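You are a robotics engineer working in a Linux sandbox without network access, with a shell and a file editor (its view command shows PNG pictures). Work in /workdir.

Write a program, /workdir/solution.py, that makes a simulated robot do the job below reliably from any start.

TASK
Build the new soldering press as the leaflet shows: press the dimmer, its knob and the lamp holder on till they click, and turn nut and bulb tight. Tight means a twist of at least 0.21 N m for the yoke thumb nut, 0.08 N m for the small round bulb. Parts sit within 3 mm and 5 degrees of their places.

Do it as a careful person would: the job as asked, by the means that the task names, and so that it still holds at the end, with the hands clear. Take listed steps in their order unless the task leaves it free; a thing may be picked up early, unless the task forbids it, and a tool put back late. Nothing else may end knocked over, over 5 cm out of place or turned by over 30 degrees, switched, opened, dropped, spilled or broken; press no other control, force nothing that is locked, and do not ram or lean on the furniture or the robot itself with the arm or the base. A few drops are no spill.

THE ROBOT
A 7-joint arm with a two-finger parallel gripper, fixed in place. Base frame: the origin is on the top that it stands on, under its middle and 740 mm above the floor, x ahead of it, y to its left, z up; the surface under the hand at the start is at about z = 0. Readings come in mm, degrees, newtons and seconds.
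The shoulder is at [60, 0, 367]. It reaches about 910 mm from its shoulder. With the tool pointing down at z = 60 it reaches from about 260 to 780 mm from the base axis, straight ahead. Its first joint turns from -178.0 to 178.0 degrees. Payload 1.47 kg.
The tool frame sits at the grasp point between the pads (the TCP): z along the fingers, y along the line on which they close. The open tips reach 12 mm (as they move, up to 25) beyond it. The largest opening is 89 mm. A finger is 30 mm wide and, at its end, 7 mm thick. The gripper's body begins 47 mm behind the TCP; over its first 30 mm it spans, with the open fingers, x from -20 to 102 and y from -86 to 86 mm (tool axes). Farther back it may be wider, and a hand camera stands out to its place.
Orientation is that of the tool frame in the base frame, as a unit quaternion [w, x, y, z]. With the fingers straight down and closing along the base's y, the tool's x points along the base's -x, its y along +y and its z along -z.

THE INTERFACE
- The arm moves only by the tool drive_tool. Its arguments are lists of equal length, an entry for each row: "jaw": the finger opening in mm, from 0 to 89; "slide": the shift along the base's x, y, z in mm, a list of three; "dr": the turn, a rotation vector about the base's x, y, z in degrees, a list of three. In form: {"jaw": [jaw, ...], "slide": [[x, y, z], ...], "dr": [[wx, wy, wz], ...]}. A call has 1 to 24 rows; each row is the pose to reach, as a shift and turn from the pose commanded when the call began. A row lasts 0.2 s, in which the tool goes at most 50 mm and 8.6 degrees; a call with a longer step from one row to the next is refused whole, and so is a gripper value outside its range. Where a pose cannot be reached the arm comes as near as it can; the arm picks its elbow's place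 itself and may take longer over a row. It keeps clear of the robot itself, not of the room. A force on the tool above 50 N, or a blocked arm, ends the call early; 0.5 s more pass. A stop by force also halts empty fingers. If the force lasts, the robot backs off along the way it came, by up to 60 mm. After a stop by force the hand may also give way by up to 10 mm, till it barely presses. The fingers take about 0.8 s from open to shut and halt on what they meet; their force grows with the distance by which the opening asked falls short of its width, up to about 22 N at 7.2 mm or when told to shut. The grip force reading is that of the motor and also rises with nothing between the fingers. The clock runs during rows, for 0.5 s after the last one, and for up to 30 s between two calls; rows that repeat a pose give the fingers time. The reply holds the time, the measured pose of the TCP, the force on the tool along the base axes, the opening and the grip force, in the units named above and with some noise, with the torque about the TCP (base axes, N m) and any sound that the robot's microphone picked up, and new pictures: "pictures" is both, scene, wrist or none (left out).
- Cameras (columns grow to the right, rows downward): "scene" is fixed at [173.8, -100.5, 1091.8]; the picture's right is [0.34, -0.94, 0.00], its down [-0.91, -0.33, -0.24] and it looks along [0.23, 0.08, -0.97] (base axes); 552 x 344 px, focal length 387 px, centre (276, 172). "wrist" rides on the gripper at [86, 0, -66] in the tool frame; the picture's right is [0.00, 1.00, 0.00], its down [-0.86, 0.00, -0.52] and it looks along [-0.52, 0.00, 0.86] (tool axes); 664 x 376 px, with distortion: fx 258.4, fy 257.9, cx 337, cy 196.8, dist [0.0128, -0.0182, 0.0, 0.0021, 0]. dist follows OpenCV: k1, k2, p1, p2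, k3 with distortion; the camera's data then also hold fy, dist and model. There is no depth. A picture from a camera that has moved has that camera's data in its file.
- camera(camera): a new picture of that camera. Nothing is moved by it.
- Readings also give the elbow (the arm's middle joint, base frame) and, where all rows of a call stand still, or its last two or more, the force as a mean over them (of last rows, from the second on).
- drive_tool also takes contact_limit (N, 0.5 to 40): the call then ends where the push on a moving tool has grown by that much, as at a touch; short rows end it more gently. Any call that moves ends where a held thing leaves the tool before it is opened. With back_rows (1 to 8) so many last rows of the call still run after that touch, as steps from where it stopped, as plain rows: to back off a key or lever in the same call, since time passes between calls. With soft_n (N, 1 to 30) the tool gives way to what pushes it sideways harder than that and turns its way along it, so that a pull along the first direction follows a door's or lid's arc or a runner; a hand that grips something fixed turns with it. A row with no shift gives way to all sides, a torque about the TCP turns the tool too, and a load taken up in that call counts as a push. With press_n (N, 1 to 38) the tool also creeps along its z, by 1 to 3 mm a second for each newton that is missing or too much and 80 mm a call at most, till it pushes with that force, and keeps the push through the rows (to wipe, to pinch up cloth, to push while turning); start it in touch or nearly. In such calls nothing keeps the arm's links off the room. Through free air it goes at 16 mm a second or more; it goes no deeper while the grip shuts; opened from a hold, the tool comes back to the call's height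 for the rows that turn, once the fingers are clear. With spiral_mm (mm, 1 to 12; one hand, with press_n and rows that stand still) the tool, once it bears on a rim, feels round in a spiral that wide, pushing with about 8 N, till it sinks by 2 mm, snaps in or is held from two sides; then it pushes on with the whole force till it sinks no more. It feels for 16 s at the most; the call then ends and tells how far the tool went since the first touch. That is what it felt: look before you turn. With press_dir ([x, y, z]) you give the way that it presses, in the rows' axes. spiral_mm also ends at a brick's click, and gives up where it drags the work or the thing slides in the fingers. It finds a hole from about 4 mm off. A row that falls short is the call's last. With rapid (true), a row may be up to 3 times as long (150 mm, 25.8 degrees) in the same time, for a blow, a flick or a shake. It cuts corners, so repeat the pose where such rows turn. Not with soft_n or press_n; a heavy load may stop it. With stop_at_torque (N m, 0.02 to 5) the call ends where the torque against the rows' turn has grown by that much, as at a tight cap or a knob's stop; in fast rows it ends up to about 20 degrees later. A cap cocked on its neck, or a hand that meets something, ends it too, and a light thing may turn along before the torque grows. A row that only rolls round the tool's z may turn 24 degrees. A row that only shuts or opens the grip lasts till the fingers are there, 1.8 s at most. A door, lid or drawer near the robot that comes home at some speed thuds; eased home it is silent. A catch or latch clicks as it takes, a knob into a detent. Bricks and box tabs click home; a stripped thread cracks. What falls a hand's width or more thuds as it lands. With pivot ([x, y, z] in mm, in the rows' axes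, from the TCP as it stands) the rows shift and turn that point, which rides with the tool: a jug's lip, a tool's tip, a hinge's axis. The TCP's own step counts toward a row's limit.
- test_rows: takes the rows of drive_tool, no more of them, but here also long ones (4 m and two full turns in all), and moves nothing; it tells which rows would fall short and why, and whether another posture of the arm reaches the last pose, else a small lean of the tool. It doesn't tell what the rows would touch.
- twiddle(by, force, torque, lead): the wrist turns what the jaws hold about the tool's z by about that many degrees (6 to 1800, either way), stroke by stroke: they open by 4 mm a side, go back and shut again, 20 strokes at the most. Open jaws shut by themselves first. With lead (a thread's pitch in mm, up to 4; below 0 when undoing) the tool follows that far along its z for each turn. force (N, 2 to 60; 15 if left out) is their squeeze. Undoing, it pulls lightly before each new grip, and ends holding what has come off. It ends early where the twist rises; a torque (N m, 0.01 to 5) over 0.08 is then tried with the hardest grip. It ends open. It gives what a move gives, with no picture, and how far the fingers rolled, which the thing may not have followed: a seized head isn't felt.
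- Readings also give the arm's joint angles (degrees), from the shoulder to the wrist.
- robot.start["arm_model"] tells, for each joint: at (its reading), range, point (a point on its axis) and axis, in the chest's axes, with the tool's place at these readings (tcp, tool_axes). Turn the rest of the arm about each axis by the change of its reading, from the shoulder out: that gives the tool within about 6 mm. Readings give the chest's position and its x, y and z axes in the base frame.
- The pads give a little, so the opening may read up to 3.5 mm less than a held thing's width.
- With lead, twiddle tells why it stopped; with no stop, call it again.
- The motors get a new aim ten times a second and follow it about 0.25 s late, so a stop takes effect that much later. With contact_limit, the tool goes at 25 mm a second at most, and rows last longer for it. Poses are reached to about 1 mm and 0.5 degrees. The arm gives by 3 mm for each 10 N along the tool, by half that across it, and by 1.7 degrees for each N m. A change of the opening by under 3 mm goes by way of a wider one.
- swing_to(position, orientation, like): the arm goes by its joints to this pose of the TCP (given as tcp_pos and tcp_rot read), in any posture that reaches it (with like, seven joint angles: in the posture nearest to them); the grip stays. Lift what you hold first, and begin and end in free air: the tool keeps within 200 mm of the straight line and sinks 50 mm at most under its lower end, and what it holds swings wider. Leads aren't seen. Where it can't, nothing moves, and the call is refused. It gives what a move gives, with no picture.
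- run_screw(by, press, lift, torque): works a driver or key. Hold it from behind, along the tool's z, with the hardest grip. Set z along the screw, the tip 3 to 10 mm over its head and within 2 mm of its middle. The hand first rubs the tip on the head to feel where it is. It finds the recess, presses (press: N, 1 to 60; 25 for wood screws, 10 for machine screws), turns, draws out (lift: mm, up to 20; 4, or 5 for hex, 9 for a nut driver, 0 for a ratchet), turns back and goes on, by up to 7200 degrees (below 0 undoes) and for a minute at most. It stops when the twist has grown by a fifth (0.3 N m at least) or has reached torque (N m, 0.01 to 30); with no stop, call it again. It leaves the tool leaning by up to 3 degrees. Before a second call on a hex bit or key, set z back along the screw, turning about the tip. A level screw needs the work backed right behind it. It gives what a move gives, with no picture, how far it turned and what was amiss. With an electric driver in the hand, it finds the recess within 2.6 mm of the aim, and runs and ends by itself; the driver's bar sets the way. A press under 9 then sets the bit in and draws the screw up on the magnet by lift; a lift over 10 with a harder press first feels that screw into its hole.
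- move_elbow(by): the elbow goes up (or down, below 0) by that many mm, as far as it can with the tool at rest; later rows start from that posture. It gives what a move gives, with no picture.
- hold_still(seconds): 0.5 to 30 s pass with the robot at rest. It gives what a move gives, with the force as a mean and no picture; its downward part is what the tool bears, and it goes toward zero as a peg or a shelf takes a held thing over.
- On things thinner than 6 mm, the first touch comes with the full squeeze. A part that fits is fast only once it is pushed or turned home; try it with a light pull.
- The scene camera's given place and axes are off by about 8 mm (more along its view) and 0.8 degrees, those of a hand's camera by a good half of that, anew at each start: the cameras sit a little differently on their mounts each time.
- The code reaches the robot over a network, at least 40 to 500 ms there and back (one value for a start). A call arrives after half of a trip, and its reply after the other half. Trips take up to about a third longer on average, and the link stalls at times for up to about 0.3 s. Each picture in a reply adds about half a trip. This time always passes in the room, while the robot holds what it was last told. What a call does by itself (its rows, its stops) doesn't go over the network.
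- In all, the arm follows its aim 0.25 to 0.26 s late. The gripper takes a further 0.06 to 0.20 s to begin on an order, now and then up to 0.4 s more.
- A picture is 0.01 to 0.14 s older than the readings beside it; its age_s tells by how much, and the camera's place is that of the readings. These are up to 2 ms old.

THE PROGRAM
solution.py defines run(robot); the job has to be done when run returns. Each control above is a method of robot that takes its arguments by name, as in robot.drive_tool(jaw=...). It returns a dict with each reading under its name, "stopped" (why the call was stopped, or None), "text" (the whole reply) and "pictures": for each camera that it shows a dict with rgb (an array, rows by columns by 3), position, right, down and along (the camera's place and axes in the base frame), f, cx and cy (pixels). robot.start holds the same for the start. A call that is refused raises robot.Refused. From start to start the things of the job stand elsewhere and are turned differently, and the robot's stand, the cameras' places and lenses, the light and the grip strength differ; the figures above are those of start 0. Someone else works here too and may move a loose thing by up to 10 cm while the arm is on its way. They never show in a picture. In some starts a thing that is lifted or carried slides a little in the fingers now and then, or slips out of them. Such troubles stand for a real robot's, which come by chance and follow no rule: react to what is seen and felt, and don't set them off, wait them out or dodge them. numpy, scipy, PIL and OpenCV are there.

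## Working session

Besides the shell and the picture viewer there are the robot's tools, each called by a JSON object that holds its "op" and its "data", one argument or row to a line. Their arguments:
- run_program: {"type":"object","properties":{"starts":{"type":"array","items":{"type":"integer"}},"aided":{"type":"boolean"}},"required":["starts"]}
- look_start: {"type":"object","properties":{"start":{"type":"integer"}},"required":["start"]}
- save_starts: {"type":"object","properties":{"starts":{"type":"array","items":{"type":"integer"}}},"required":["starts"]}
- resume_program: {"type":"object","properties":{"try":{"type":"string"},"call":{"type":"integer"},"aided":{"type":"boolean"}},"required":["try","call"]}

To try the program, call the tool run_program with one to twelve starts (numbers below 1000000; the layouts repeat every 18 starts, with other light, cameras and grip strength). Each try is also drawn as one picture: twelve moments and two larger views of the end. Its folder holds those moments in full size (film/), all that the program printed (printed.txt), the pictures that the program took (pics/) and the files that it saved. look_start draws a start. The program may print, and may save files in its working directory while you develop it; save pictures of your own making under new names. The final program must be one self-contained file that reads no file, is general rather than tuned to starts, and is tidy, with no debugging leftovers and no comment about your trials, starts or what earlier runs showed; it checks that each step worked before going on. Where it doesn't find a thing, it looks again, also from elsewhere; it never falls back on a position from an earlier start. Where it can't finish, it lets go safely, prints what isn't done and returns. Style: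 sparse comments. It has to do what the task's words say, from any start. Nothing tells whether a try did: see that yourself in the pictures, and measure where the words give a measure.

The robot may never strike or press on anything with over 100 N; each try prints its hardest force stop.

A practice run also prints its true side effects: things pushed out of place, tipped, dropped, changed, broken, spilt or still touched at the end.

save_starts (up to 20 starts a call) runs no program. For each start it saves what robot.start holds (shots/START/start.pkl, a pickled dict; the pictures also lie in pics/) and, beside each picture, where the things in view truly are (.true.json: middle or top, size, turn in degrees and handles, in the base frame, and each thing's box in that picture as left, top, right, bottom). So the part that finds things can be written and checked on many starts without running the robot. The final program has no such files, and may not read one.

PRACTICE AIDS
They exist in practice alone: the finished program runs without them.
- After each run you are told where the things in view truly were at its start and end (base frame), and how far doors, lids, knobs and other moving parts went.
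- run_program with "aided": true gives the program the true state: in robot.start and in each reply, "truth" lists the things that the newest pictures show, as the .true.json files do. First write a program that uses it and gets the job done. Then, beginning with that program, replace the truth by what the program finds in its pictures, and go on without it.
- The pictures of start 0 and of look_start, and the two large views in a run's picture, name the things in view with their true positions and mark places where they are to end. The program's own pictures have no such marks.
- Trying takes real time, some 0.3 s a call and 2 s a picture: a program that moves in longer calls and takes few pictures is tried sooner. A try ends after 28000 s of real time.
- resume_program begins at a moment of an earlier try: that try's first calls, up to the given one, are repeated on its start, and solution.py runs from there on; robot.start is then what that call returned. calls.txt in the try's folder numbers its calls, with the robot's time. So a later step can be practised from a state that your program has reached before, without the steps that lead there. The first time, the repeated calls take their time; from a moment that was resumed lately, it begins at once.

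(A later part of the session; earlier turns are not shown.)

```bash
cd /workdir; cat src/68_mount.py; cat src/70_job.py
```

```text
# ---------------------------------------------------------------- mounting

def stairs(top, bottom, rims):
    """Heights on the way down, close together where something may be met."""
    heights = []
    while top > bottom or not heights:
        top = max(bottom, top - (1.3 if any(-3 < top - rim < 7.5 for rim in rims) else 3.5))
        heights.append(top)
    return heights


class Guess:
    """Where a hole may be, given the spots at which it was not. The fingers centre a part along their closing line."""
    GRID = np.stack(np.meshgrid(*[np.linspace(-10, 10, 57)] * 2), -1)

    def __init__(self, closing, play):
        self.odds = (1 + ((self.GRID ** 2).sum(-1) + (self.GRID @ closing) ** 2) / 8) ** -2.2
        self.play = play

    def next_after(self, missed):
        self.odds *= 1 - 0.9 * np.exp(-np.linalg.norm(self.GRID - np.divide(missed, self.play), axis=-1) ** 4)
        return self.play * self.GRID.reshape(-1, 2)[cv2.GaussianBlur(self.odds, (0, 0), 2).argmax()]


class Fitter(Handler):
    def over_seat(self, step):
        return (inv(self.seat(step)) @ self.tool @ inv(self.grasp))[:3, 3]

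    def check_foot(self):
        """Only its foot shows how a rod has turned between the pads. It mirrors the plate, so it is viewed
        against its socket, whose own edges lie elsewhere in each picture."""
        rod, camera, above = self.held, self.tool @ CAMERA, self.aim
        sight = unit(rod.pose[:3, 3] - camera[:3, 3])
        if sight[2] > -0.85 or angle_between(sight, camera[:3, 2]) > 33:
            return
        angles, trust = np.arange(-6, 6, 0.05), 0
        for bearing in range(0, 360, 72):
            self.straight(shift(sight * (-28, -28, 0) + 6 * compass(bearing) + 28 * Z) @ above)
            view, pad, y = self.snap(), apply(self.tool, 15 * Z), self.tool[:3, 1]
            points, across = view.visible(rod.shape, rod.pose)
            foot = apply(inv(rod.pose), points)[:, 2] < 0.1
            if foot.sum() < 3:
                return
            where, strength, slope = view.edges_near(points[foot], across[foot], 16)
            rates = np.radians((slope * np.cross(y, points[foot] - pad)).sum(1))
            trust += np.array([pulls(where, strength, rates * angle, 0.8)[1].mean() for angle in angles])
            note('view', ''.join(' .23456789#'[int(pulls(where, strength, rates * x, 0.8)[1].mean() * 10)] for x in angles[::4]))
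        first = np.argmax((trust[:-1] > 0.7 * trust.max()) & (np.diff(trust) < 0))
        note('foot', ''.join(' .23456789#'[int(x * 2)] for x in trust[::4]), angles[first], trust[first])
        if trust[first] > 0.7:
            self.grasp = inv(about(pad, turn(y, angles[first])) @ rod.pose) @ self.tool

    def hover(self, step, tapped):
        """Brings the held part over its seat and lines it up; gives the heights between which to let it go."""
        part, parent = self.held, self.things[step.parent]
        for _ in range(4):
            for margin in (0, -2):
                cost, where = self.rate_seat(step, Grasps([self.grasp], [self.width], [0]), margin=margin)
                if np.isfinite(cost[0]):
                    break
            else:
                raise Trouble(f'the {part.name} cannot be seated with this grasp')
            spin = inv(self.seat(step)) @ where[0]
            drop, spin[2, 3] = spin[2, 3], step.rims[0]
            planned = self.seat(step) @ spin @ self.grasp
            self.go(shift(HOVER * Z) @ planned)
            view = self.snap()
            if not self.refit(self.base, [view]):
                self.find_again(self.base)
                continue
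            if tapped:
                self.check_foot()
            else:
                self.check_grasp(view)
            if parent is not self.base:
                self.refit(parent, [view])
            goal = self.seat(step) @ spin @ self.grasp
            if np.all(np.array(gap(goal, planned)) < (4, 3)):
                goal = shift(6 * Z) @ goal
                self.rows(line(self.aim, goal, 5, 2) + [goal], contact_limit=8)
                self.settle(goal, 0.45, inv(self.grasp)[:3, 3])
                return drop + step.release
        raise Trouble(f'the {part.name} could not be lined up')

    def lower(self, step, goal, enough, tries):
        """Feels the held part down to a height over its seat. On a rim it tries spot after spot; if all fail, it
        gives that rim's height."""
        axes = self.seat(step)[:3, :3]
        inside = max(step.rims[-1] - 8, step.rims[-1] / 2)
        level, wanted, blocked, guess = np.inf, np.zeros(2), 0, None
        for _ in range(tries):
            top = self.over_seat(step)[2]
            heights = stairs(top, goal or -5, step.rims + [0])
            arrived = self.rows([shift((h - top) * axes[:, 2]) @ self.aim for h in heights],
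                                contact_limit=7 if top < inside else 3.5)
            *spot, height = self.over_seat(step)
            note('  at', np.array(spot + [height]), 'F', self.force, '' if arrived else 'touch')
            if arrived or height < enough:
                return None
            if height < level - 3:
                blocked, guess = 0, Guess((self.tool[:3, 1] @ axes)[:2], step.play)
            level, blocked = height, blocked + 1
            if height < inside and blocked > 3:
                return None
            if height < inside or (blocked == 1 and min(abs(height - rim) for rim in step.rims) > 4):
                self.rows([shift(self.tool[:3, 3] - self.aim[:3, 3] + Z) @ self.aim])
                wanted = np.array(spot)
                continue
            last, wanted = wanted, guess.next_after(spot)
            lifted = shift(3 * axes[:, 2]) @ self.aim
            self.rows([lifted, lifted, shift(axes[:, :2] @ (wanted - (last + spot) / 2)) @ lifted])
        return level

    def insert(self, step):
        """Each tap on its socket turns a rod a little, so it gets few at a time; they tell how far down it reaches."""
        rod, tapped = step.part.endswith('rod'), False
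        for tries in (3, 3, 4, 4, 5, 6, 8, 12, 30) if rod else (16, 45, 70):
            level = self.lower(step, *self.hover(step, tapped), tries)
            if level is None:
                return
            tapped = rod and level > step.rims[0] - 6
            if tapped:
                self.grasp = shift(0, 0, level + 0.6 - step.rims[0]) @ self.grasp
            self.raise_by(step.rims[0] + HOVER - self.over_seat(step)[2], step=5)
        raise Trouble(f'the {step.part} does not go in')

    def press(self, snaps):
        """Pushes down, harder bit by bit, till a snap is heard."""
        for force in (3, 5, 7, 9, 12):
            if self.snaps > snaps:
                break
            eased = shift(0.15 * self.force * (1, 1, 0)) @ self.aim
            self.rows([eased] * 7, press_n=force, press_dir=[0, 0, -1])
            note('press', force, self.force, 'snaps', self.snaps, 'pops', self.pops)

    def press_knob(self):
        """Presses with the shut fingertips: a grip on the knob would lever the dimmer off."""
        knob = self.parts['knob']
        grasp = frame(Y, X, -Z, (knob.shape.bounds[1, 2] + tip_reach(0)) * Z)
        poses = self.seat(STEPS['knob']) @ knob.spins
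        costs = rate(poses, Grasps([grasp], [0], [0]), self.obstacles(knob), 10)[:, 0]
        if not np.isfinite(costs.min()):
            raise Trouble('the knob is out of reach')
        T = poses[np.argmin(costs + [gap(pose @ grasp, self.tool)[1] / 90 for pose in poses])] @ grasp
        snaps = self.snaps
        self.set_jaw(0)
        self.go(shift(25 * Z) @ T)
        self.straight(shift(8 * Z) @ T)
        if not self.touch(shift(-4 * Z) @ T, 2, 1.3):
            note('tips at', self.tool[:3, 3] - T[:3, 3], self.force)
            self.press(snaps)
        self.back_off()
        self.set_jaw(40)

    def press_again(self, part):
        if part.name == 'knob':
            return self.press_knob()
        grasps, poses = self.grasps_on(part), ways_round(part, part.pose)
        riders = [b for rider in self.parts.values() if rider.parent is part for b in rider.blocks]
        for margin in (6, 3, 0):
            blocks = self.obstacles(part) + moved(np.eye(4), riders, margin)
            costs = rate(shift(-2 * Z) @ poses, grasps, blocks, 4) + grasps.costs
            if np.isfinite(costs.min()):
                break
        else:
            raise Trouble(f'no grasp fits the {part.name}')
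        k, g = np.unravel_index(costs.argmin(), costs.shape)
        note('press again', part.name, 'margin', margin, 'slant %.0f' % angle_between(grasps.poses[g][:3, 2], -Z))
        self.reach(part, [], Hold(poses[k], grasps.poses[g], grasps.widths[g]))
        snaps = self.snaps
        self.shut(part)
        self.press(snaps)
        self.let_go()

    def secure(self):
        """Presses the mounted snap-on parts, the nearest first, until all have clicked and none has come off."""
        parts = [self.parts[name] for name, step in STEPS.items() if step.click and self.parts[name].parent]
        parts = sorted(parts, key=lambda part: gap((part.parent if part.parent in parts else part).pose, self.tool)[0])
        for part in parts * 3:
            if self.snaps - self.pops < len(parts):
                self.press_again(part)
        if self.snaps - self.pops < len(parts):
            raise Trouble('a snap-on part does not click')

# ---------------------------------------------------------------- the job

class Builder(Turner):
    def __init__(self, robot):
        super().__init__(robot)
        self.done = set()

    def mounted(self, name):
        return self.parts[name].parent is self.things[STEPS[name].parent]

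    def accept(self, step, T, screwed):
        """Keeps the part with what carries it, if this pose is its seat or, till it is screwed down, its thread."""
        part, seat = self.parts[step.part], self.seat(step)
        x, y, height = apply(inv(seat) @ T, part.shape.middle) - part.shape.middle
        angle = min(gap(T, place)[1] for place in seat @ part.spins) if part.turns else angle_between(T[:3, 2], Z)
        aside, above, askew = (4.5, 13, 10) if step.thread and not screwed else (2.8, 2.8, 4.5)
        fine = np.hypot(x, y) < aside and -2.8 < height < above and angle < askew
        if fine:
            part.put(part.levelled(T), self.things[step.parent])
        return fine

    def in_seat(self, step, views, screwed):
        part, seat = self.parts[step.part], self.seat(step)
        place = min(seat @ part.spins, key=lambda T: gap(T, part.pose)[1])
        rests = [0] + step.rims[-1:] + ([4, 8] if step.thread else [])
        best = max((self.judge(part, place @ shift(h * Z), views, (1, 1, 2, 1.5, 1.5, 2)) for h in rests),
                   key=lambda found: found.score)
        best = self.way_up(part, best, views, 14)
        note('seated?', part.name, 'score %.2f support %.2f n %d' % (best.score, best.support, best.count), (inv(seat) @ best.pose)[:3, 3], 'tilt %.1f' % angle_between(best.pose[:3, 2], Z))
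        return best.score > part.least and self.accept(step, best.pose, screwed)

    def confirm(self, step, views, screwed=True):
        """Looks from several sides whether the part is in its seat."""
        part = self.parts[step.part]
        size, middle = part.shape.size, apply(self.seat(step), part.shape.middle)
        for lean in (45, 35, 55):
            views = views + self.look(middle, 150 + 0.7 * size.max(), lean, views, part, size.min() / 2)
            if len(views) > 1 and self.in_seat(step, views[-2:], screwed):
                return True
        return False

    def mount(self, step):
        """Takes the part to its seat, by way of the bench if it needs another grasp."""
        part = self.parts[step.part]
        for _ in range(5):
            views = self.locate(part)
            if self.accept(step, part.pose, screwed=False):
                return
            try:
                hold, stage = self.plan(step)
            except Cramped:
                self.bring_out(part, views)
                continue
            self.take(part, views, hold)
            if stage is None:
                break
            self.set_down(stage)
        else:
            raise Trouble(f'the {part.name} could not be taken the right way round')
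        snaps = self.snaps
        self.insert(step)
        if step.click and step.part != 'knob':
            self.press(snaps)
        self.let_go()
        if step.part == 'knob':
            self.press_knob()
        if not self.confirm(step, [self.snap()], screwed=False):
            raise Trouble(f'the {part.name} is not in its seat')

    def assemble(self, step):
        if self.held:
            self.put_aside()
        self.secure()
        self.mount(step)
        self.secure()
        if step.thread:
            (self.screw_bulb if step.part == 'bulb' else self.screw_nut)(step)
            if not self.confirm(step, [self.snap()]):
                raise Trouble(f'the {step.part} is not screwed home')
        self.done.add(step.part)

    def review(self):
        """Looks whether the base is in place, and the mounted parts that nothing else holds down."""
        views = []
        for _ in range(3):
            views += self.look(apply(self.base.pose, (0, -10, 80)), 330, 40, views, self.base)
        if not self.refit(self.base, views):
            self.find_again(self.base)
        for name, step in reversed(STEPS.items()):
            part, screwed = self.parts[name], name in self.done
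            covered = any(STEPS[other].covers == name for other in self.parts if self.mounted(other))
            if self.mounted(name) and not covered and not step.slides:
                if not self.in_seat(step, views, screwed) and not self.confirm(step, [], screwed):
                    part.put(part.pose)
                    self.done.discard(name)

    def recover(self, part, trouble):
        self.resume()
        if self.held:
            self.put_aside()
        if isinstance(trouble, Dropped):
            self.set_jaw(self.width + SLACK)
            self.touch(self.aim @ shift(-BACK * Z), 8)
        elif part.local is not None and part.parent is None:
            self.lose(part)
        self.review()

    def build(self):
        setbacks = dict.fromkeys(STEPS, 0)
        while len(self.done) < len(STEPS):
            step = next(step for name, step in STEPS.items() if name not in self.done)
            checkpoint(self, step.part)
            try:
                self.assemble(step)
                if len(self.done) == len(STEPS):
                    self.review()
            except Trouble as trouble:
                print(f'{step.part}: {trouble}')
                setbacks[step.part] += 1
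                if setbacks[step.part] > 5:
                    return
                with suppress(Trouble):
                    self.recover(self.parts[step.part], trouble)

    def leave(self):
        """Ends with an empty hand, clear of the work. A part that cannot be put aside is set down on the spot."""
        for _ in range(3):
            if self.held:
                with suppress(Trouble):
                    self.put_aside()
        if self.held:
            self.touch(shift(-self.aim[2, 3] * Z) @ self.aim, 3)
            self.let_go()
        self.look(apply(self.base.pose, (0, -60, 100)), 420, 20, subject=self.base)


def run(robot):
    builder = Builder(robot)
    try:
        restore(builder) or builder.survey()
        builder.build()
        builder.leave()
    except Trouble as trouble:
        print(trouble)
    missing = [name for name in STEPS if name not in builder.done]
    print('Not done: ' + ', '.join(missing) if missing else 'The press is built.')
```

```bash
cd /workdir; cat src/65_handle.py; cat src/45_fitting.py; cat dev/lib.py; cat dev/build.py
```

```text
# ---------------------------------------------------------------- taking and letting go

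def centred(H, grasp):
    """The part's pose in the tool's frame, once the fingers have pushed it to their middle."""
    at = apply(H @ grasp, 15 * Z)
    return shift(0, -at[1], 0) @ about(at, swing_onto(H[:3, :3] @ grasp[:3, 1], Y)) @ H


class Handler(Planner):
    def reach(self, part, views, hold):
        """Brings the open fingers round the part, after a last look at it."""
        T, grasp, self.width = hold
        self.set_jaw(hold.width + SLACK)
        self.go(T @ grasp @ shift(-BACK * Z))
        view = self.snap()
        near, both = (self.judge(part, T, some, (2, 2, 1, 1, 1, 3), FINE[1:]) for some in ([view], views + [view]))
        note('before', part.name, 'score %.2f support %.2f n %d' % (near.score, near.support, near.count), gap(near.pose, T), gap(both.pose, T))
        if near.score < 0.7 * part.least and near.count > 35:
            raise Trouble(f'the {part.name} is no longer there')
        part.pose = T = part.levelled(both.pose) if T[2, 2] > 0.995 else both.pose
        self.straight(T @ grasp @ shift(-(BACK - 5) * Z))
        if not self.touch(T @ grasp, 6):
            self.back_off()
            raise Trouble(f'the fingers met something at the {part.name}')
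        self.settle(T @ grasp, 0.6)

    def shut(self, part):
        self.set_jaw(0)
        note('closed', self.opening, self.width, self.reading['grasp_force'], self.force)
        if not self.width - 5 < self.opening < self.width + 2.5:
            self.width = max(self.width, self.opening)
            self.let_go()
            raise Trouble(f'the {part.name} is not between the fingers')

    def take(self, part, views, hold):
        self.reach(part, views, hold)
        self.shut(part)
        lift = self.lift(part)
        self.held, self.grasp = part, inv(centred(inv(self.tool) @ part.pose, hold.grasp))
        self.check_grasp(self.snap(), slides=False)
        top = self.aim[2, 3] + lift
        for _ in range(3):
            if self.touch(shift((top - self.aim[2, 3]) * Z) @ self.aim, 12):
                return
        self.let_go()
        raise Trouble(f'the {part.name} does not come free')

    def drag(self, part, views):
        """Draws a part toward the robot, with a corner of the fingertips in its bore."""
        hold, way = self.plan_drag(part)
        self.reach(part, views, hold)
        self.set_jaw(0)
        if not self.touch(shift(-14 * Z) @ self.aim, 2, 1.3):
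            note('drag', way, self.tool[:3, 3] - (part.pose @ hold.grasp)[:3, 3], self.force)
            self.rows(line(self.aim, shift(way) @ self.aim, 5, 2), press_n=3, press_dir=[0, 0, -1])
            note('dragged', self.tool[:3, 3] - (part.pose @ hold.grasp)[:3, 3], self.force)
            part.pose = shift(way) @ part.pose
        self.raise_by(8)
        self.back_off()

    def bring_out(self, part, views):
        """Gets a part that no ordinary grasp fits onto free bench."""
        hold = self.plan_tight(part)
        if hold:
            self.take(part, views, hold)
            self.put_aside()
        elif not part.turns and abs(part.pose[2, 2]) > 0.99 and not self.sunk(part, part.pose):
            self.drag(part, views)
        else:
            raise Trouble(f'no grasp fits the {part.name}')

    def check_grasp(self, view, slides=True):
        """Fits the held part to a picture, also for the case that it has slid down or turned between the pads."""
        part, tool = self.held, view.tool
        start, pad, y = tool @ inv(self.grasp), apply(tool, 15 * Z), tool[:3, 1]
        down = unit(y * y[2] - Z)

        def fitted(falls, angles, play):
            fits = [fit(part.shape, shift(fall * down) @ about(pad, turn(y, angle)) @ start, [view],
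                        (0.25, 0.15, play[0], 0.1, play[1], 0.2), self.screens(part),
                        frame(np.cross(y, down), y, down), pad, FINE) for fall, angle in product(falls, angles)]
            for found in fits:
                found.score = found.support / part.shape.cover - np.dot(gap(found.pose, start), (0.006, 0.006))
            return max(fits, key=lambda found: found.score)

        best = steady = fitted([0], [0], (0.25, 0.25))
        if slides:
            fallen = fitted((0, 3, 6, 9, 13), [0], (1.5, 0.3))
            turned = fitted((0, 3, 6, 9, 13), (-12, -6, 0, 6, 12), (1.5, 1.5))
            best = max((steady, fallen), key=lambda found: found.score)
            note('in hand', part.name, 'n %d' % steady.count, *[x for f in (steady, fallen, turned) for d in [inv(tool) @ f.pose @ inv(start) @ tool] for x in ('%.2f' % f.score, apply(d, 15 * Z) - 15 * Z, rotvec(d)[1])], 'TURNED' * int(turned.score > max(1.2 * best.score + 0.04, 0.8 * part.least)))
            if turned.score > max(1.2 * best.score + 0.04, 0.8 * part.least):
                best = turned
        note('held', part.name, '%.2f' % best.score, apply(inv(tool) @ best.pose @ inv(start) @ tool, 15 * Z) - 15 * Z)
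        self.grasp = inv(best.pose) @ tool
        part.put(best.pose)

    def back_off(self):
        self.straight(self.aim @ shift(-BACK * Z), 10)

    def let_go(self):
        if self.held:
            self.held.put(self.tool @ inv(self.grasp))
        self.held = None
        self.set_jaw(self.width + SLACK)
        self.back_off()

    def set_down(self, place):
        self.go(shift(20 * Z) @ place @ self.grasp)
        self.check_grasp(self.snap())
        self.straight(shift(10 * Z) @ place @ self.grasp)
        self.touch(shift(-6 * Z) @ place @ self.grasp, 3, 1.5)
        self.let_go()

    def put_aside(self):
        """Sets the held part down on free bench, as it is held if none of its steady poses can be reached."""
        part = self.held
        stages = self.stages(part, Grasps([self.grasp], [self.width], [0]))
        poses, costs = min(stages, key=lambda stage: stage[1].min())
        if np.isfinite(costs.min()):
            return self.set_down(poses[costs.argmin()])
        T = self.tool.copy()
        T[:3, 3] = self.free_spot(part)
        lowest = placed(T, self.hand())[0]
        self.go(shift((20 - (lowest[:, 2] - lowest[:, 3]).min()) * Z) @ T)
        self.touch(shift(-30 * Z) @ self.aim, 3, 1.5)
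        self.let_go()
# ---------------------------------------------------------------- fitting shapes to pictures

def finger_blocks(opening):
    y, z = opening / 2, tip_reach(opening)
    one = [((-16.5, 16.5), (y - 0.6, y + 8), (z - 18, z + 1.2)), ((-17, 17), (y - 0.6, y + 15), (z - 45, z - 15)),
           ((-20, 20), (y - 1, y + 26), (z - 60, z - 38)), ((-20, 20), (y - 6, y + 44), (z - 100, z - 54))]
    return [block(x, sorted(side * np.array(ys)), zs) for x, ys, zs in one for side in (-1, 1)]


def likeness(rgb, colour):
    """How well pixels match a colour, from 0 to 1, whatever the shade or the glare."""
    def hue(c):
        r, g, b = np.moveaxis(np.log(c + 25), -1, 0)
        return (r - g) / 0.085, (b - g) / 0.13, (r + g) / 0.6

    seen = hue(np.asarray(rgb, np.float32))
    misses = [sum((a - b) ** 2 for a, b in zip(seen, hue(np.hypot(colour, glare, dtype=np.float32))))
              for glare in (0, 45, 75)]
    return np.exp(-0.5 * np.min(misses, 0))


class Lens:
    """Corrections to a camera's given place and to its colours."""

    def __init__(self):
        self.mount, self.drift, self.gain = np.eye(4), np.eye(4), np.ones(3, np.float32)
        self.pairs = [np.eye(3, 7)]

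    def compare(self, place, tool):
        """Learns how far, along the base's axes, the given places lie off those that the arm's readings imply."""
        self.pairs.append(np.column_stack([tool[:3, :3], np.eye(3), place - (tool @ CAMERA)[:3, 3]]))
        rows = np.vstack(self.pairs)
        self.drift = shift(-np.linalg.lstsq(rows[:, :6], rows[:, 6], rcond=None)[0][3:])


class View:
    def __init__(self, picture, lens, tool=None, opening=89.0):
        self.rgb = picture['rgb']
        self.given = frame(picture['right'], picture['down'], picture['along'], picture['position'])
        self.lens = lens
        self.focus = np.array([picture['f'], picture.get('fy', picture['f'])])
        self.centre = np.array([picture['cx'], picture['cy']]) - 0.5
        self.dist = picture.get('dist', np.zeros(5))
        self.size = np.array(self.rgb.shape[1::-1])
        self.tool = tool
        self.fingers = [] if tool is None else moved(tool, finger_blocks(opening))
        self.tone = cv2.GaussianBlur(np.sqrt(self.rgb.astype(np.float32) + 6) * 16, (0, 0), 0.6)

    @property
    def camera(self):
        return self.lens.drift @ self.given @ self.lens.mount

    @property
    def eye(self):
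        return self.camera[:3, 3]

    def project(self, points):
        p = apply(inv(self.camera), points)
        depth = np.maximum(p[..., 2], 1)
        x, y = np.clip(p[..., 0] / depth, -2, 2), np.clip(p[..., 1] / depth, -2, 2)
        k1, k2, p1, p2, k3 = self.dist
        r2 = x * x + y * y
        s = np.minimum(r2, 2.6)
        g = 1 + s * (k1 + s * (k2 + s * k3))
        bent = np.stack([x * g + 2 * p1 * x * y + p2 * (r2 + 2 * x * x),
                         y * g + 2 * p2 * x * y + p1 * (r2 + 2 * y * y)], -1)
        return self.centre + self.focus * bent

    def inside(self, pixels, margin=3):
        return ((pixels > margin) & (pixels < self.size - 1 - margin)).all(-1)

    def sample(self, image, pixels):
        return cv2.remap(image, pixels.astype(np.float32), None, cv2.INTER_LINEAR, borderMode=cv2.BORDER_REPLICATE)

    def open_sight(self, screens):
        """1 where neither the fingers nor the screens are in the picture."""
        mask = np.ones(self.rgb.shape[:2], np.float32)
        for T, half, _ in self.fingers + list(screens):
            corners = apply(T, CORNERS * half)
            ahead = apply(inv(self.camera), corners)[:, 2] > 5
            if ahead.sum() > 2:
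                cv2.fillConvexPoly(mask, cv2.convexHull(self.project(corners[ahead]).astype(np.int32)), 0)
        return mask

    def visible(self, shape, T, screens=()):
        points, across, shown = shape.contour(apply(inv(T), self.eye))
        points, across = apply(T, points), across @ T[:3, :3].T
        shown &= self.inside(self.project(points))
        own = moved(T, shape.blocks, -0.25)
        shown[shown] = ~hidden(points[shown], self.eye, own + self.fingers + list(screens))
        return points[shown], across[shown]

    def colours(self, shape, T, screens=()):
        """The colours seen on the shape's upward faces, and those it is painted with."""
        points, normals = apply(T, shape.spots[:, :3]), shape.spots[:, 3:6] @ T[:3, :3].T
        shown = (normals[:, 2] > (0.5 if shape.cover == 1 else -1)) & self.inside(self.project(points))
        shown &= (normals * unit(self.eye - points)).sum(1) > 0.35
        shown[shown] = ~hidden((points + normals)[shown], self.eye,
                               moved(T, shape.blocks) + self.fingers + list(screens))
        columns, rows = np.round(self.project(points[shown])).astype(int).T
        return self.rgb[rows, columns] * self.lens.gain, shape.spots[shown, 6:]

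    def edges_near(self, points, across, reach):
        """Offsets (px) and strengths of the edges found across each point, and how the offset moves with it."""
        pixels = self.project(points)
        slope = np.stack([self.project(points + 0.1 * e) - pixels for e in np.eye(3)], 2) * 10
        along = unit(np.einsum('nij,nj->ni', slope, np.cross(across, unit(self.eye - points))))
        normal = along[:, ::-1] * (1, -1)
        offsets = np.arange(-reach - 1.5, reach + 1.6, 0.5)
        track = pixels[:, None] + offsets[:, None] * normal[:, None]
        left, middle, right = (self.sample(self.tone, track + s * along[:, None]) for s in (-1.2, 0, 1.2))
        mean = (left + middle + right) / 3
        step = np.linalg.norm(mean[:, 2:] - mean[:, :-2], axis=2)
        sideways = np.linalg.norm(left - right, axis=2)[:, 1:-1] / 2.4
        a, b, c = step[:, :-2], step[:, 1:-1], step[:, 2:]
        peak = (b >= a) & (b > c)
        where = offsets[2:-2] + 0.25 * (a - c) / np.minimum(a - 2 * b + c, -1e-6) * peak
        clean = np.maximum(b - 2 * sideways[:, 1:-1], 0)
        strength = peak * clean ** 2 / (clean ** 2 + 25) * (0.5 + 0.5 * b / (step.max(1, keepdims=True) + 1e-6))
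        return where, strength, np.einsum('ni,nij->nj', normal, slope)


def pulls(where, strength, offset, width):
    """Each point's distance to its likeliest edge, and the trust in it."""
    miss = where - offset[:, None]
    weight = strength * np.exp(-0.5 * (miss / width) ** 2)
    total = weight.sum(1)
    return (weight * miss).sum(1) / (total + 1e-9), weight.max(1) * np.minimum(total / (total + 0.02), 1)


class Fit:
    """support: how well the pictures bear out the pose, from 0 to 1, over count edge points."""

    def __init__(self, pose, support, count):
        self.pose, self.support, self.count = pose, support, count
        self.score = self.flaw = 0.0


def fit(shape, start, views, slack, screens=(), axes=np.eye(4), pivot=None, widths=(4, 2, 1, 0.6)):
    """The pose near the start at which the shape's edges lie on the pictures' edges.

    slack holds the expected errors of the start: three shifts and three turns along the given axes.
    """
    pivot = apply(start, shape.creases[:, :3].mean(0)) if pivot is None else pivot
    basis = np.kron(np.eye(2), axes[:3, :3]) * np.multiply(slack, [1, 1, 1] + [np.pi / 180] * 3)
    x, T = np.zeros(6), start
    for width in widths:
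        rows, found = [], []
        for view in views:
            points, across = view.visible(shape, T, screens)
            if len(points) > 3:
                where, strength, slope = view.edges_near(points, across, np.ceil(2.2 * width))
                rows.append(np.hstack([slope, np.cross(points - pivot - basis[:3] @ x, slope)]) @ basis)
                found.append((where, strength))
        if not rows:
            return Fit(start, 0.0, 0)
        J, dx = np.vstack(rows), np.zeros(6)
        where, strength = (np.vstack(column) for column in zip(*found))
        for _ in range(6):
            miss, trust = pulls(where, strength, J @ dx, width)
            W = J.T * trust / (0.6 + 0.35 * width) ** 2
            dx = dx + np.linalg.solve(W @ J + np.eye(6), W @ miss - x - dx)
        x = x + dx
        twist = basis @ x
        T = shift(twist[:3]) @ about(pivot, turn(np.degrees(twist[3:]))) @ start
    trust = pulls(where, strength, J @ dx, 0.8)[1]
    return Fit(T, trust.mean(), len(trust))


def colour_match(shape, T, views, screens=()):
    seen, painted = np.hstack([np.zeros((2, 0, 3))] + [view.colours(shape, T, screens) for view in views])
    coats = [(painted == colour).all(1) for colour in np.unique(painted, axis=0)]
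    shares = [likeness(seen[coat], painted[coat][0]).mean() for coat in coats]
    trust = min(1, len(seen) / 10)
    return trust * np.average(shares, weights=np.sqrt(np.sum(coats, 1))) + 0.5 * (1 - trust) if coats else 0.5


def calibrate(things, views, lens, widths):
    """Fits the camera's mount together with the places of things that stand on the bench."""
    poses = [T for _, T in things]
    slack = np.array([5, 5, 10, 0.015, 0.015, 0.015] + [30, 30, 0.5, 0.2] * len(things))
    x = np.zeros(len(slack))
    for width in widths:
        rows, found = [], []
        for view in views:
            for k, ((shape, _), T) in enumerate(zip(things, poses)):
                others = sum((moved(P, s.blocks) for (s, _), P in zip(things, poses) if P is not T), [])
                points, across = view.visible(shape, T, others)
                if len(points) > 3:
                    where, strength, slope = view.edges_near(points, across, np.ceil(2.2 * width))
                    R = view.camera[:3, :3]
                    J = np.zeros((len(points), len(slack)))
                    J[:, :6] = -np.hstack([slope @ R, np.cross(points - view.eye, slope) @ R])
                    J[:, 6 + 4 * k:10 + 4 * k] = np.column_stack([slope, np.cross(points - T[:3, 3], slope)[:, 2]])
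                    rows.append(J * slack)
                    found.append((where, strength))
        J, dx = np.vstack(rows), np.zeros(len(slack))
        where, strength = (np.vstack(column) for column in zip(*found))
        for _ in range(6):
            miss, trust = pulls(where, strength, J @ dx, width)
            W = J.T * trust / (0.6 + 0.35 * width) ** 2
            dx = dx + np.linalg.solve(W @ J + np.eye(len(slack)), W @ miss - x - dx)
        x, step = x + dx, dx * slack
        lens.mount = lens.mount @ shift(step[:3]) @ turn(np.degrees(step[3:6]))
        poses = [shift(s[:3]) @ T @ turn(Z, np.degrees(s[3])) for s, T in zip(step[6:].reshape(-1, 4), poses)]
    return poses


import sys,glob,pickle,time,json,os
for _f in sorted(glob.glob('/workdir/src/*.py')): exec(compile(open(_f).read(),_f,'exec'))
np.set_printoptions(precision=2,suppress=True,linewidth=170)
def rundir(run): return '/workdir/runs/%03d_start%d'%run
def load_log(run):
    log=pickle.load(open(rundir(run)+'/log.pkl','rb'))
    for n,kw,r in log:
        if isinstance(r,dict):
            for p in (r.get('pictures') or {}).values(): p['rgb']=cv2.imdecode(p['rgb'],-1)
    return log
def log_views(log,mount):
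    out=[]; last=None
    for i,(n,kw,r) in enumerate(log):
        if not isinstance(r,dict): continue
        if 'tcp_pos' in r: last=r
        if 'wrist' in (r.get('pictures') or {}):
            v=View(r['pictures']['wrist'],mount,tool_pose(last),last['opening']); v.call=i; out.append(v)
    return out
def gam(im,g=.7): return (255*(im/255.)**g).astype(np.uint8)
def draw(view,items,size=400,screens=(),span=None,text=None,centre=None):
    P=[view.visible(s,T,screens)[0] for s,T in items]; U=view.project(np.vstack(P))
    if not len(U) and centre is None: return np.zeros((size,size,3),np.uint8)
    c=(U.max(0)+U.min(0))/2 if centre is None else view.project(centre); k=size/(span or ((U.max(0)-U.min(0)).max()+16))
    M=np.array([[k,0,size/2-k*c[0]],[0,k,size/2-k*c[1]]])
    im=cv2.warpAffine(gam(view.rgb),M,(size,size),flags=cv2.INTER_CUBIC)
    for u in U@M[:,:2].T+M[:,2]: cv2.circle(im,tuple(int(a*8) for a in u),7,(0,255,255),-1,cv2.LINE_AA,3)
    if text: cv2.putText(im,text,(3,14),0,.45,(255,255,0),1)
    return im
def overlay(view,items,text=None,k=1):
    im=cv2.resize(gam(view.rgb),None,fx=k,fy=k,interpolation=cv2.INTER_CUBIC)
    for s,T in items:
        for u in view.project(view.visible(s,T)[0]): cv2.circle(im,tuple(int(((a+.5)*k-.5)*8) for a in u),5,(0,255,255),-1,cv2.LINE_AA,3)
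    if text: cv2.putText(im,text,(5,20),0,.7,(255,255,0),2)
    return im
def sheet(ims,name='v/a.png',n=4):
    ims=list(ims)
    while len(ims)%n: ims.append(ims[0]*0)
    cv2.imwrite('/workdir/'+name,np.vstack([np.hstack(ims[k:k+n]) for k in range(0,len(ims),n)])[:,:,::-1])
SURVEYS=[(8,s) for s in range(11)]+[(9,12),(9,14),(9,17)]
def survey(run):
    log=load_log(run); B,mount=pickle.load(open(rundir(run)+'/cal.pkl','rb'))
    lens=Lens(); lens.mount=mount; V=log_views(log,lens)[1:]; truth={}; lens.gain=(YELLOW/np.median(np.vstack([v.colours(base_shape(),B)[0] for v in V]),0)).astype(np.float32)
    for n,kw,r in log:
        if isinstance(r,dict):
            for t in r.get('truth') or []:
                truth.setdefault((t['name'],round(t['centre'][0]/8),round(t['centre'][1]/8)),t)
    return V,B,list(truth.values())
def mosaic(V,T,xr,yr,z=0,cell=2,grid=100,screens=()):
    g=np.stack(np.broadcast_arrays(np.arange(*xr,cell),np.arange(yr[1],yr[0],-cell)[:,None],float(z)),-1); P=apply(T,g)
    acc=0;W=1e-9
    for v in V:
        u=v.project(P).astype(np.float32); w=cv2.remap(v.open_sight(screens),u,None,1)*np.maximum(unit(v.eye-P)[...,2],0)**30
        acc=acc+v.sample(v.rgb,u)*w[...,None]; W=W+w
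    im=gam(acc/W[...,None])
    for x in range(-1000,1001,grid):
        i=int((x-xr[0])/cell); j=int((yr[1]-x)/cell)
        cv2.line(im,(i,0),(i,8),(0,0,255)); cv2.putText(im,str(x),(i-10,20),0,.35,(0,0,255)); cv2.line(im,(0,j),(8,j),(0,0,255)); cv2.putText(im,str(x),(10,j+4),0,.35,(0,0,255))
        for y in range(-1000,1001,grid): cv2.circle(im,(i,int((yr[1]-y)/cell)),1,(0,0,255),-1)
    return im
NAMES={'pegged anvil':'anvil','plug nest':'nest','dimmer unit':'dimmer','heat knob':'knob','yoke thumb nut':'nut','pine carriage':'carriage','top yoke':'yoke','heat guard':'guard','plug-in lamp holder':'holder','small round bulb':'bulb','guide rod':'rod','nylon spacer':'spacer','return spring':'spring','press iron':'iron'}
def truth_pose(t):
    n=NAMES[t['name']]
    return shift(t['centre'])@turn(Z,t['yaw'])@shift(0,{'carriage':28,'yoke':-23.5}.get(n,0),-t['size'][2]/2)
exec('def fitdims'+open('/workdir/dev/measure.py').read().split('def fitdims')[1])
def side(v,T,w,z0,z1,k=4,step=10):
    P,axis=T[:3,3],T[:3,2]
    d=unit(P+axis*(z0+z1)/2-v.eye); u=unit(np.cross(d,axis))
    g=np.stack(np.meshgrid(np.arange(-w,w,1/k),np.arange(z1,z0,-1/k)),-1); Q=P+g[...,:1]*u+g[...,1:]*axis
    im=gam(v.sample(v.rgb,v.project(Q)),.6)
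    for z in range(int(np.ceil(z0/step))*step,int(z1),step):
        y=int((z1-z)*k); cv2.line(im,(0,y),(8,y),(0,255,255),1); cv2.putText(im,str(z),(10,y+4),0,.35,(0,255,255),1)
    for x in range(-20,21,5): cv2.line(im,(int((x+w)*k),0),(int((x+w)*k),12 if x%10==0 else 6),(0,255,255),1)
    return im
def note(*a): pass
def keep(*a,**k): pass
class FakeRobot:
    start=dict(tcp_rot=[0,0,1,0],tcp_pos=[400,0,300],ft_force=[0,0,0])
class Run:
    """A logged run: r.view(call), r.world(call) -> Builder as it was when that picture was taken."""
    def __init__(s,n,start):
        s.log=load_log((n,start)); s.marks=pickle.load(open(rundir((n,start))+'/marks.pkl','rb')); s.start=start
        s.states={m['call']:m['state'] for m in s.marks if m['kind']=='picture'}
        s.lens=Lens(); last=s.states[max(s.states)]; s.lens.mount,s.lens.gain=last['mount'],last['gain']
        s.views={v.call:v for v in log_views(s.log,s.lens)}
        for v in s.views.values(): s.lens.compare(v.given[:3,3],v.tool)
        s.fix=np.eye(4) if 'drift' in last else s.lens.drift
    def world(s,call):
        st=s.states[min(c for c in s.states if c>=call)] if call<=max(s.states) else s.states[max(s.states)]; b=Builder(FakeRobot); b.lens=s.lens
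        b.zones,b.aim,b.jaw,b.done,b.width,b.grasp=(st[k] for k in('zones','aim','jaw','done','width','grasp')); b.held=b.things.get(st['held'])
        for n,(p,T) in st['things'].items(): b.things[n].parent,b.things[n].local=b.things.get(p),(T if p or T is None else s.fix@T)
        c0=[m['call'] for m in s.marks if m['kind']=='state'][0]
        if call>c0:
            b.first_views=[v for c,v in s.views.items() if 0<c<=c0]; w=s.world(c0); b.first_blocks=moved(np.eye(4),[x for p in w.parts.values() for x in p.blocks],4)
        b.reading=[r for n,k,r in s.log[:call+1] if isinstance(r,dict) and 'tcp_pos' in r][-1]
        return b
    def truth(s,call,name):
        return [t for t in s.log[call][2].get('truth') or [] if NAMES.get(t['name'])==name.split()[-1]]
    def calls(s,a,b):
        for i in range(a,b):
            n,kw,r=s.log[i]
            k={x:(y if x not in('slide','dr','jaw') else np.round(y[-1],1)) for x,y in kw.items()}
            if not isinstance(r,dict): print(i,n,k,r); continue
            if 'tcp_pos' not in r: print(i,n); continue
            print(i,n,len(kw.get('jaw',[])),*['%s=%s'%x for x in k.items() if x[0] not in('position','orientation','like')],'->',r['t'],r['tcp_pos'],r.get('mean force') or r['ft_force'],r['opening'],r.get('heard',''),(r['stopped'] or '')[:40])
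def pic_views(n,start,lens,opening=50):
    out={}
    for f in sorted(glob.glob(rundir((n,start))+'/pics/*_wrist.json')):
        p=json.load(open(f)); p['rgb']=cv2.imread(f[:-4]+'png')[:,:,::-1].copy()
        v=View(p,lens,None); tool=v.camera@inv(lens.mount)@inv(CAMERA); v=View(p,lens,tool,opening); v.call=int(os.path.basename(f).split('_')[0]); out[v.call]=v
    return out
"""build.py [final] | [resume RUN START STEP] [extra dev file ...]"""
import sys,glob,pickle,re,ast
args=sys.argv[1:]; files=sorted(glob.glob('/workdir/src/*.py')); tail=''
if args[:1]==['resume']:
    marks=pickle.load(open('/workdir/runs/%03d_start%s/marks.pkl'%(int(args[1]),args[2]),'rb'))
    m=[m for m in marks if (m['kind']=='state' and m['name']==args[3]) or str(m['call'])==args[3]][0]
    tail='RESUME = %r\n'%pickle.dumps(m['state']); print('resume at call',m['call']); args=args[4:]
final='final' in args
extra=[f'/workdir/dev/{a}.py' for a in args if a!='final']+([] if final else ['/workdir/dev/wrap.py'])
text='\n\n\n'.join(open(f).read().strip('\n') for f in files+extra)+'\n'+tail
if final:
    text=''.join(l for l in text.splitlines(True) if not l.lstrip().startswith(('note(','checkpoint(','keep('))).replace('restore(builder) or ','')
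open('/workdir/solution.py','w').write(text); compile(text,'solution.py','exec'); print(len(text.splitlines()),'lines')
```

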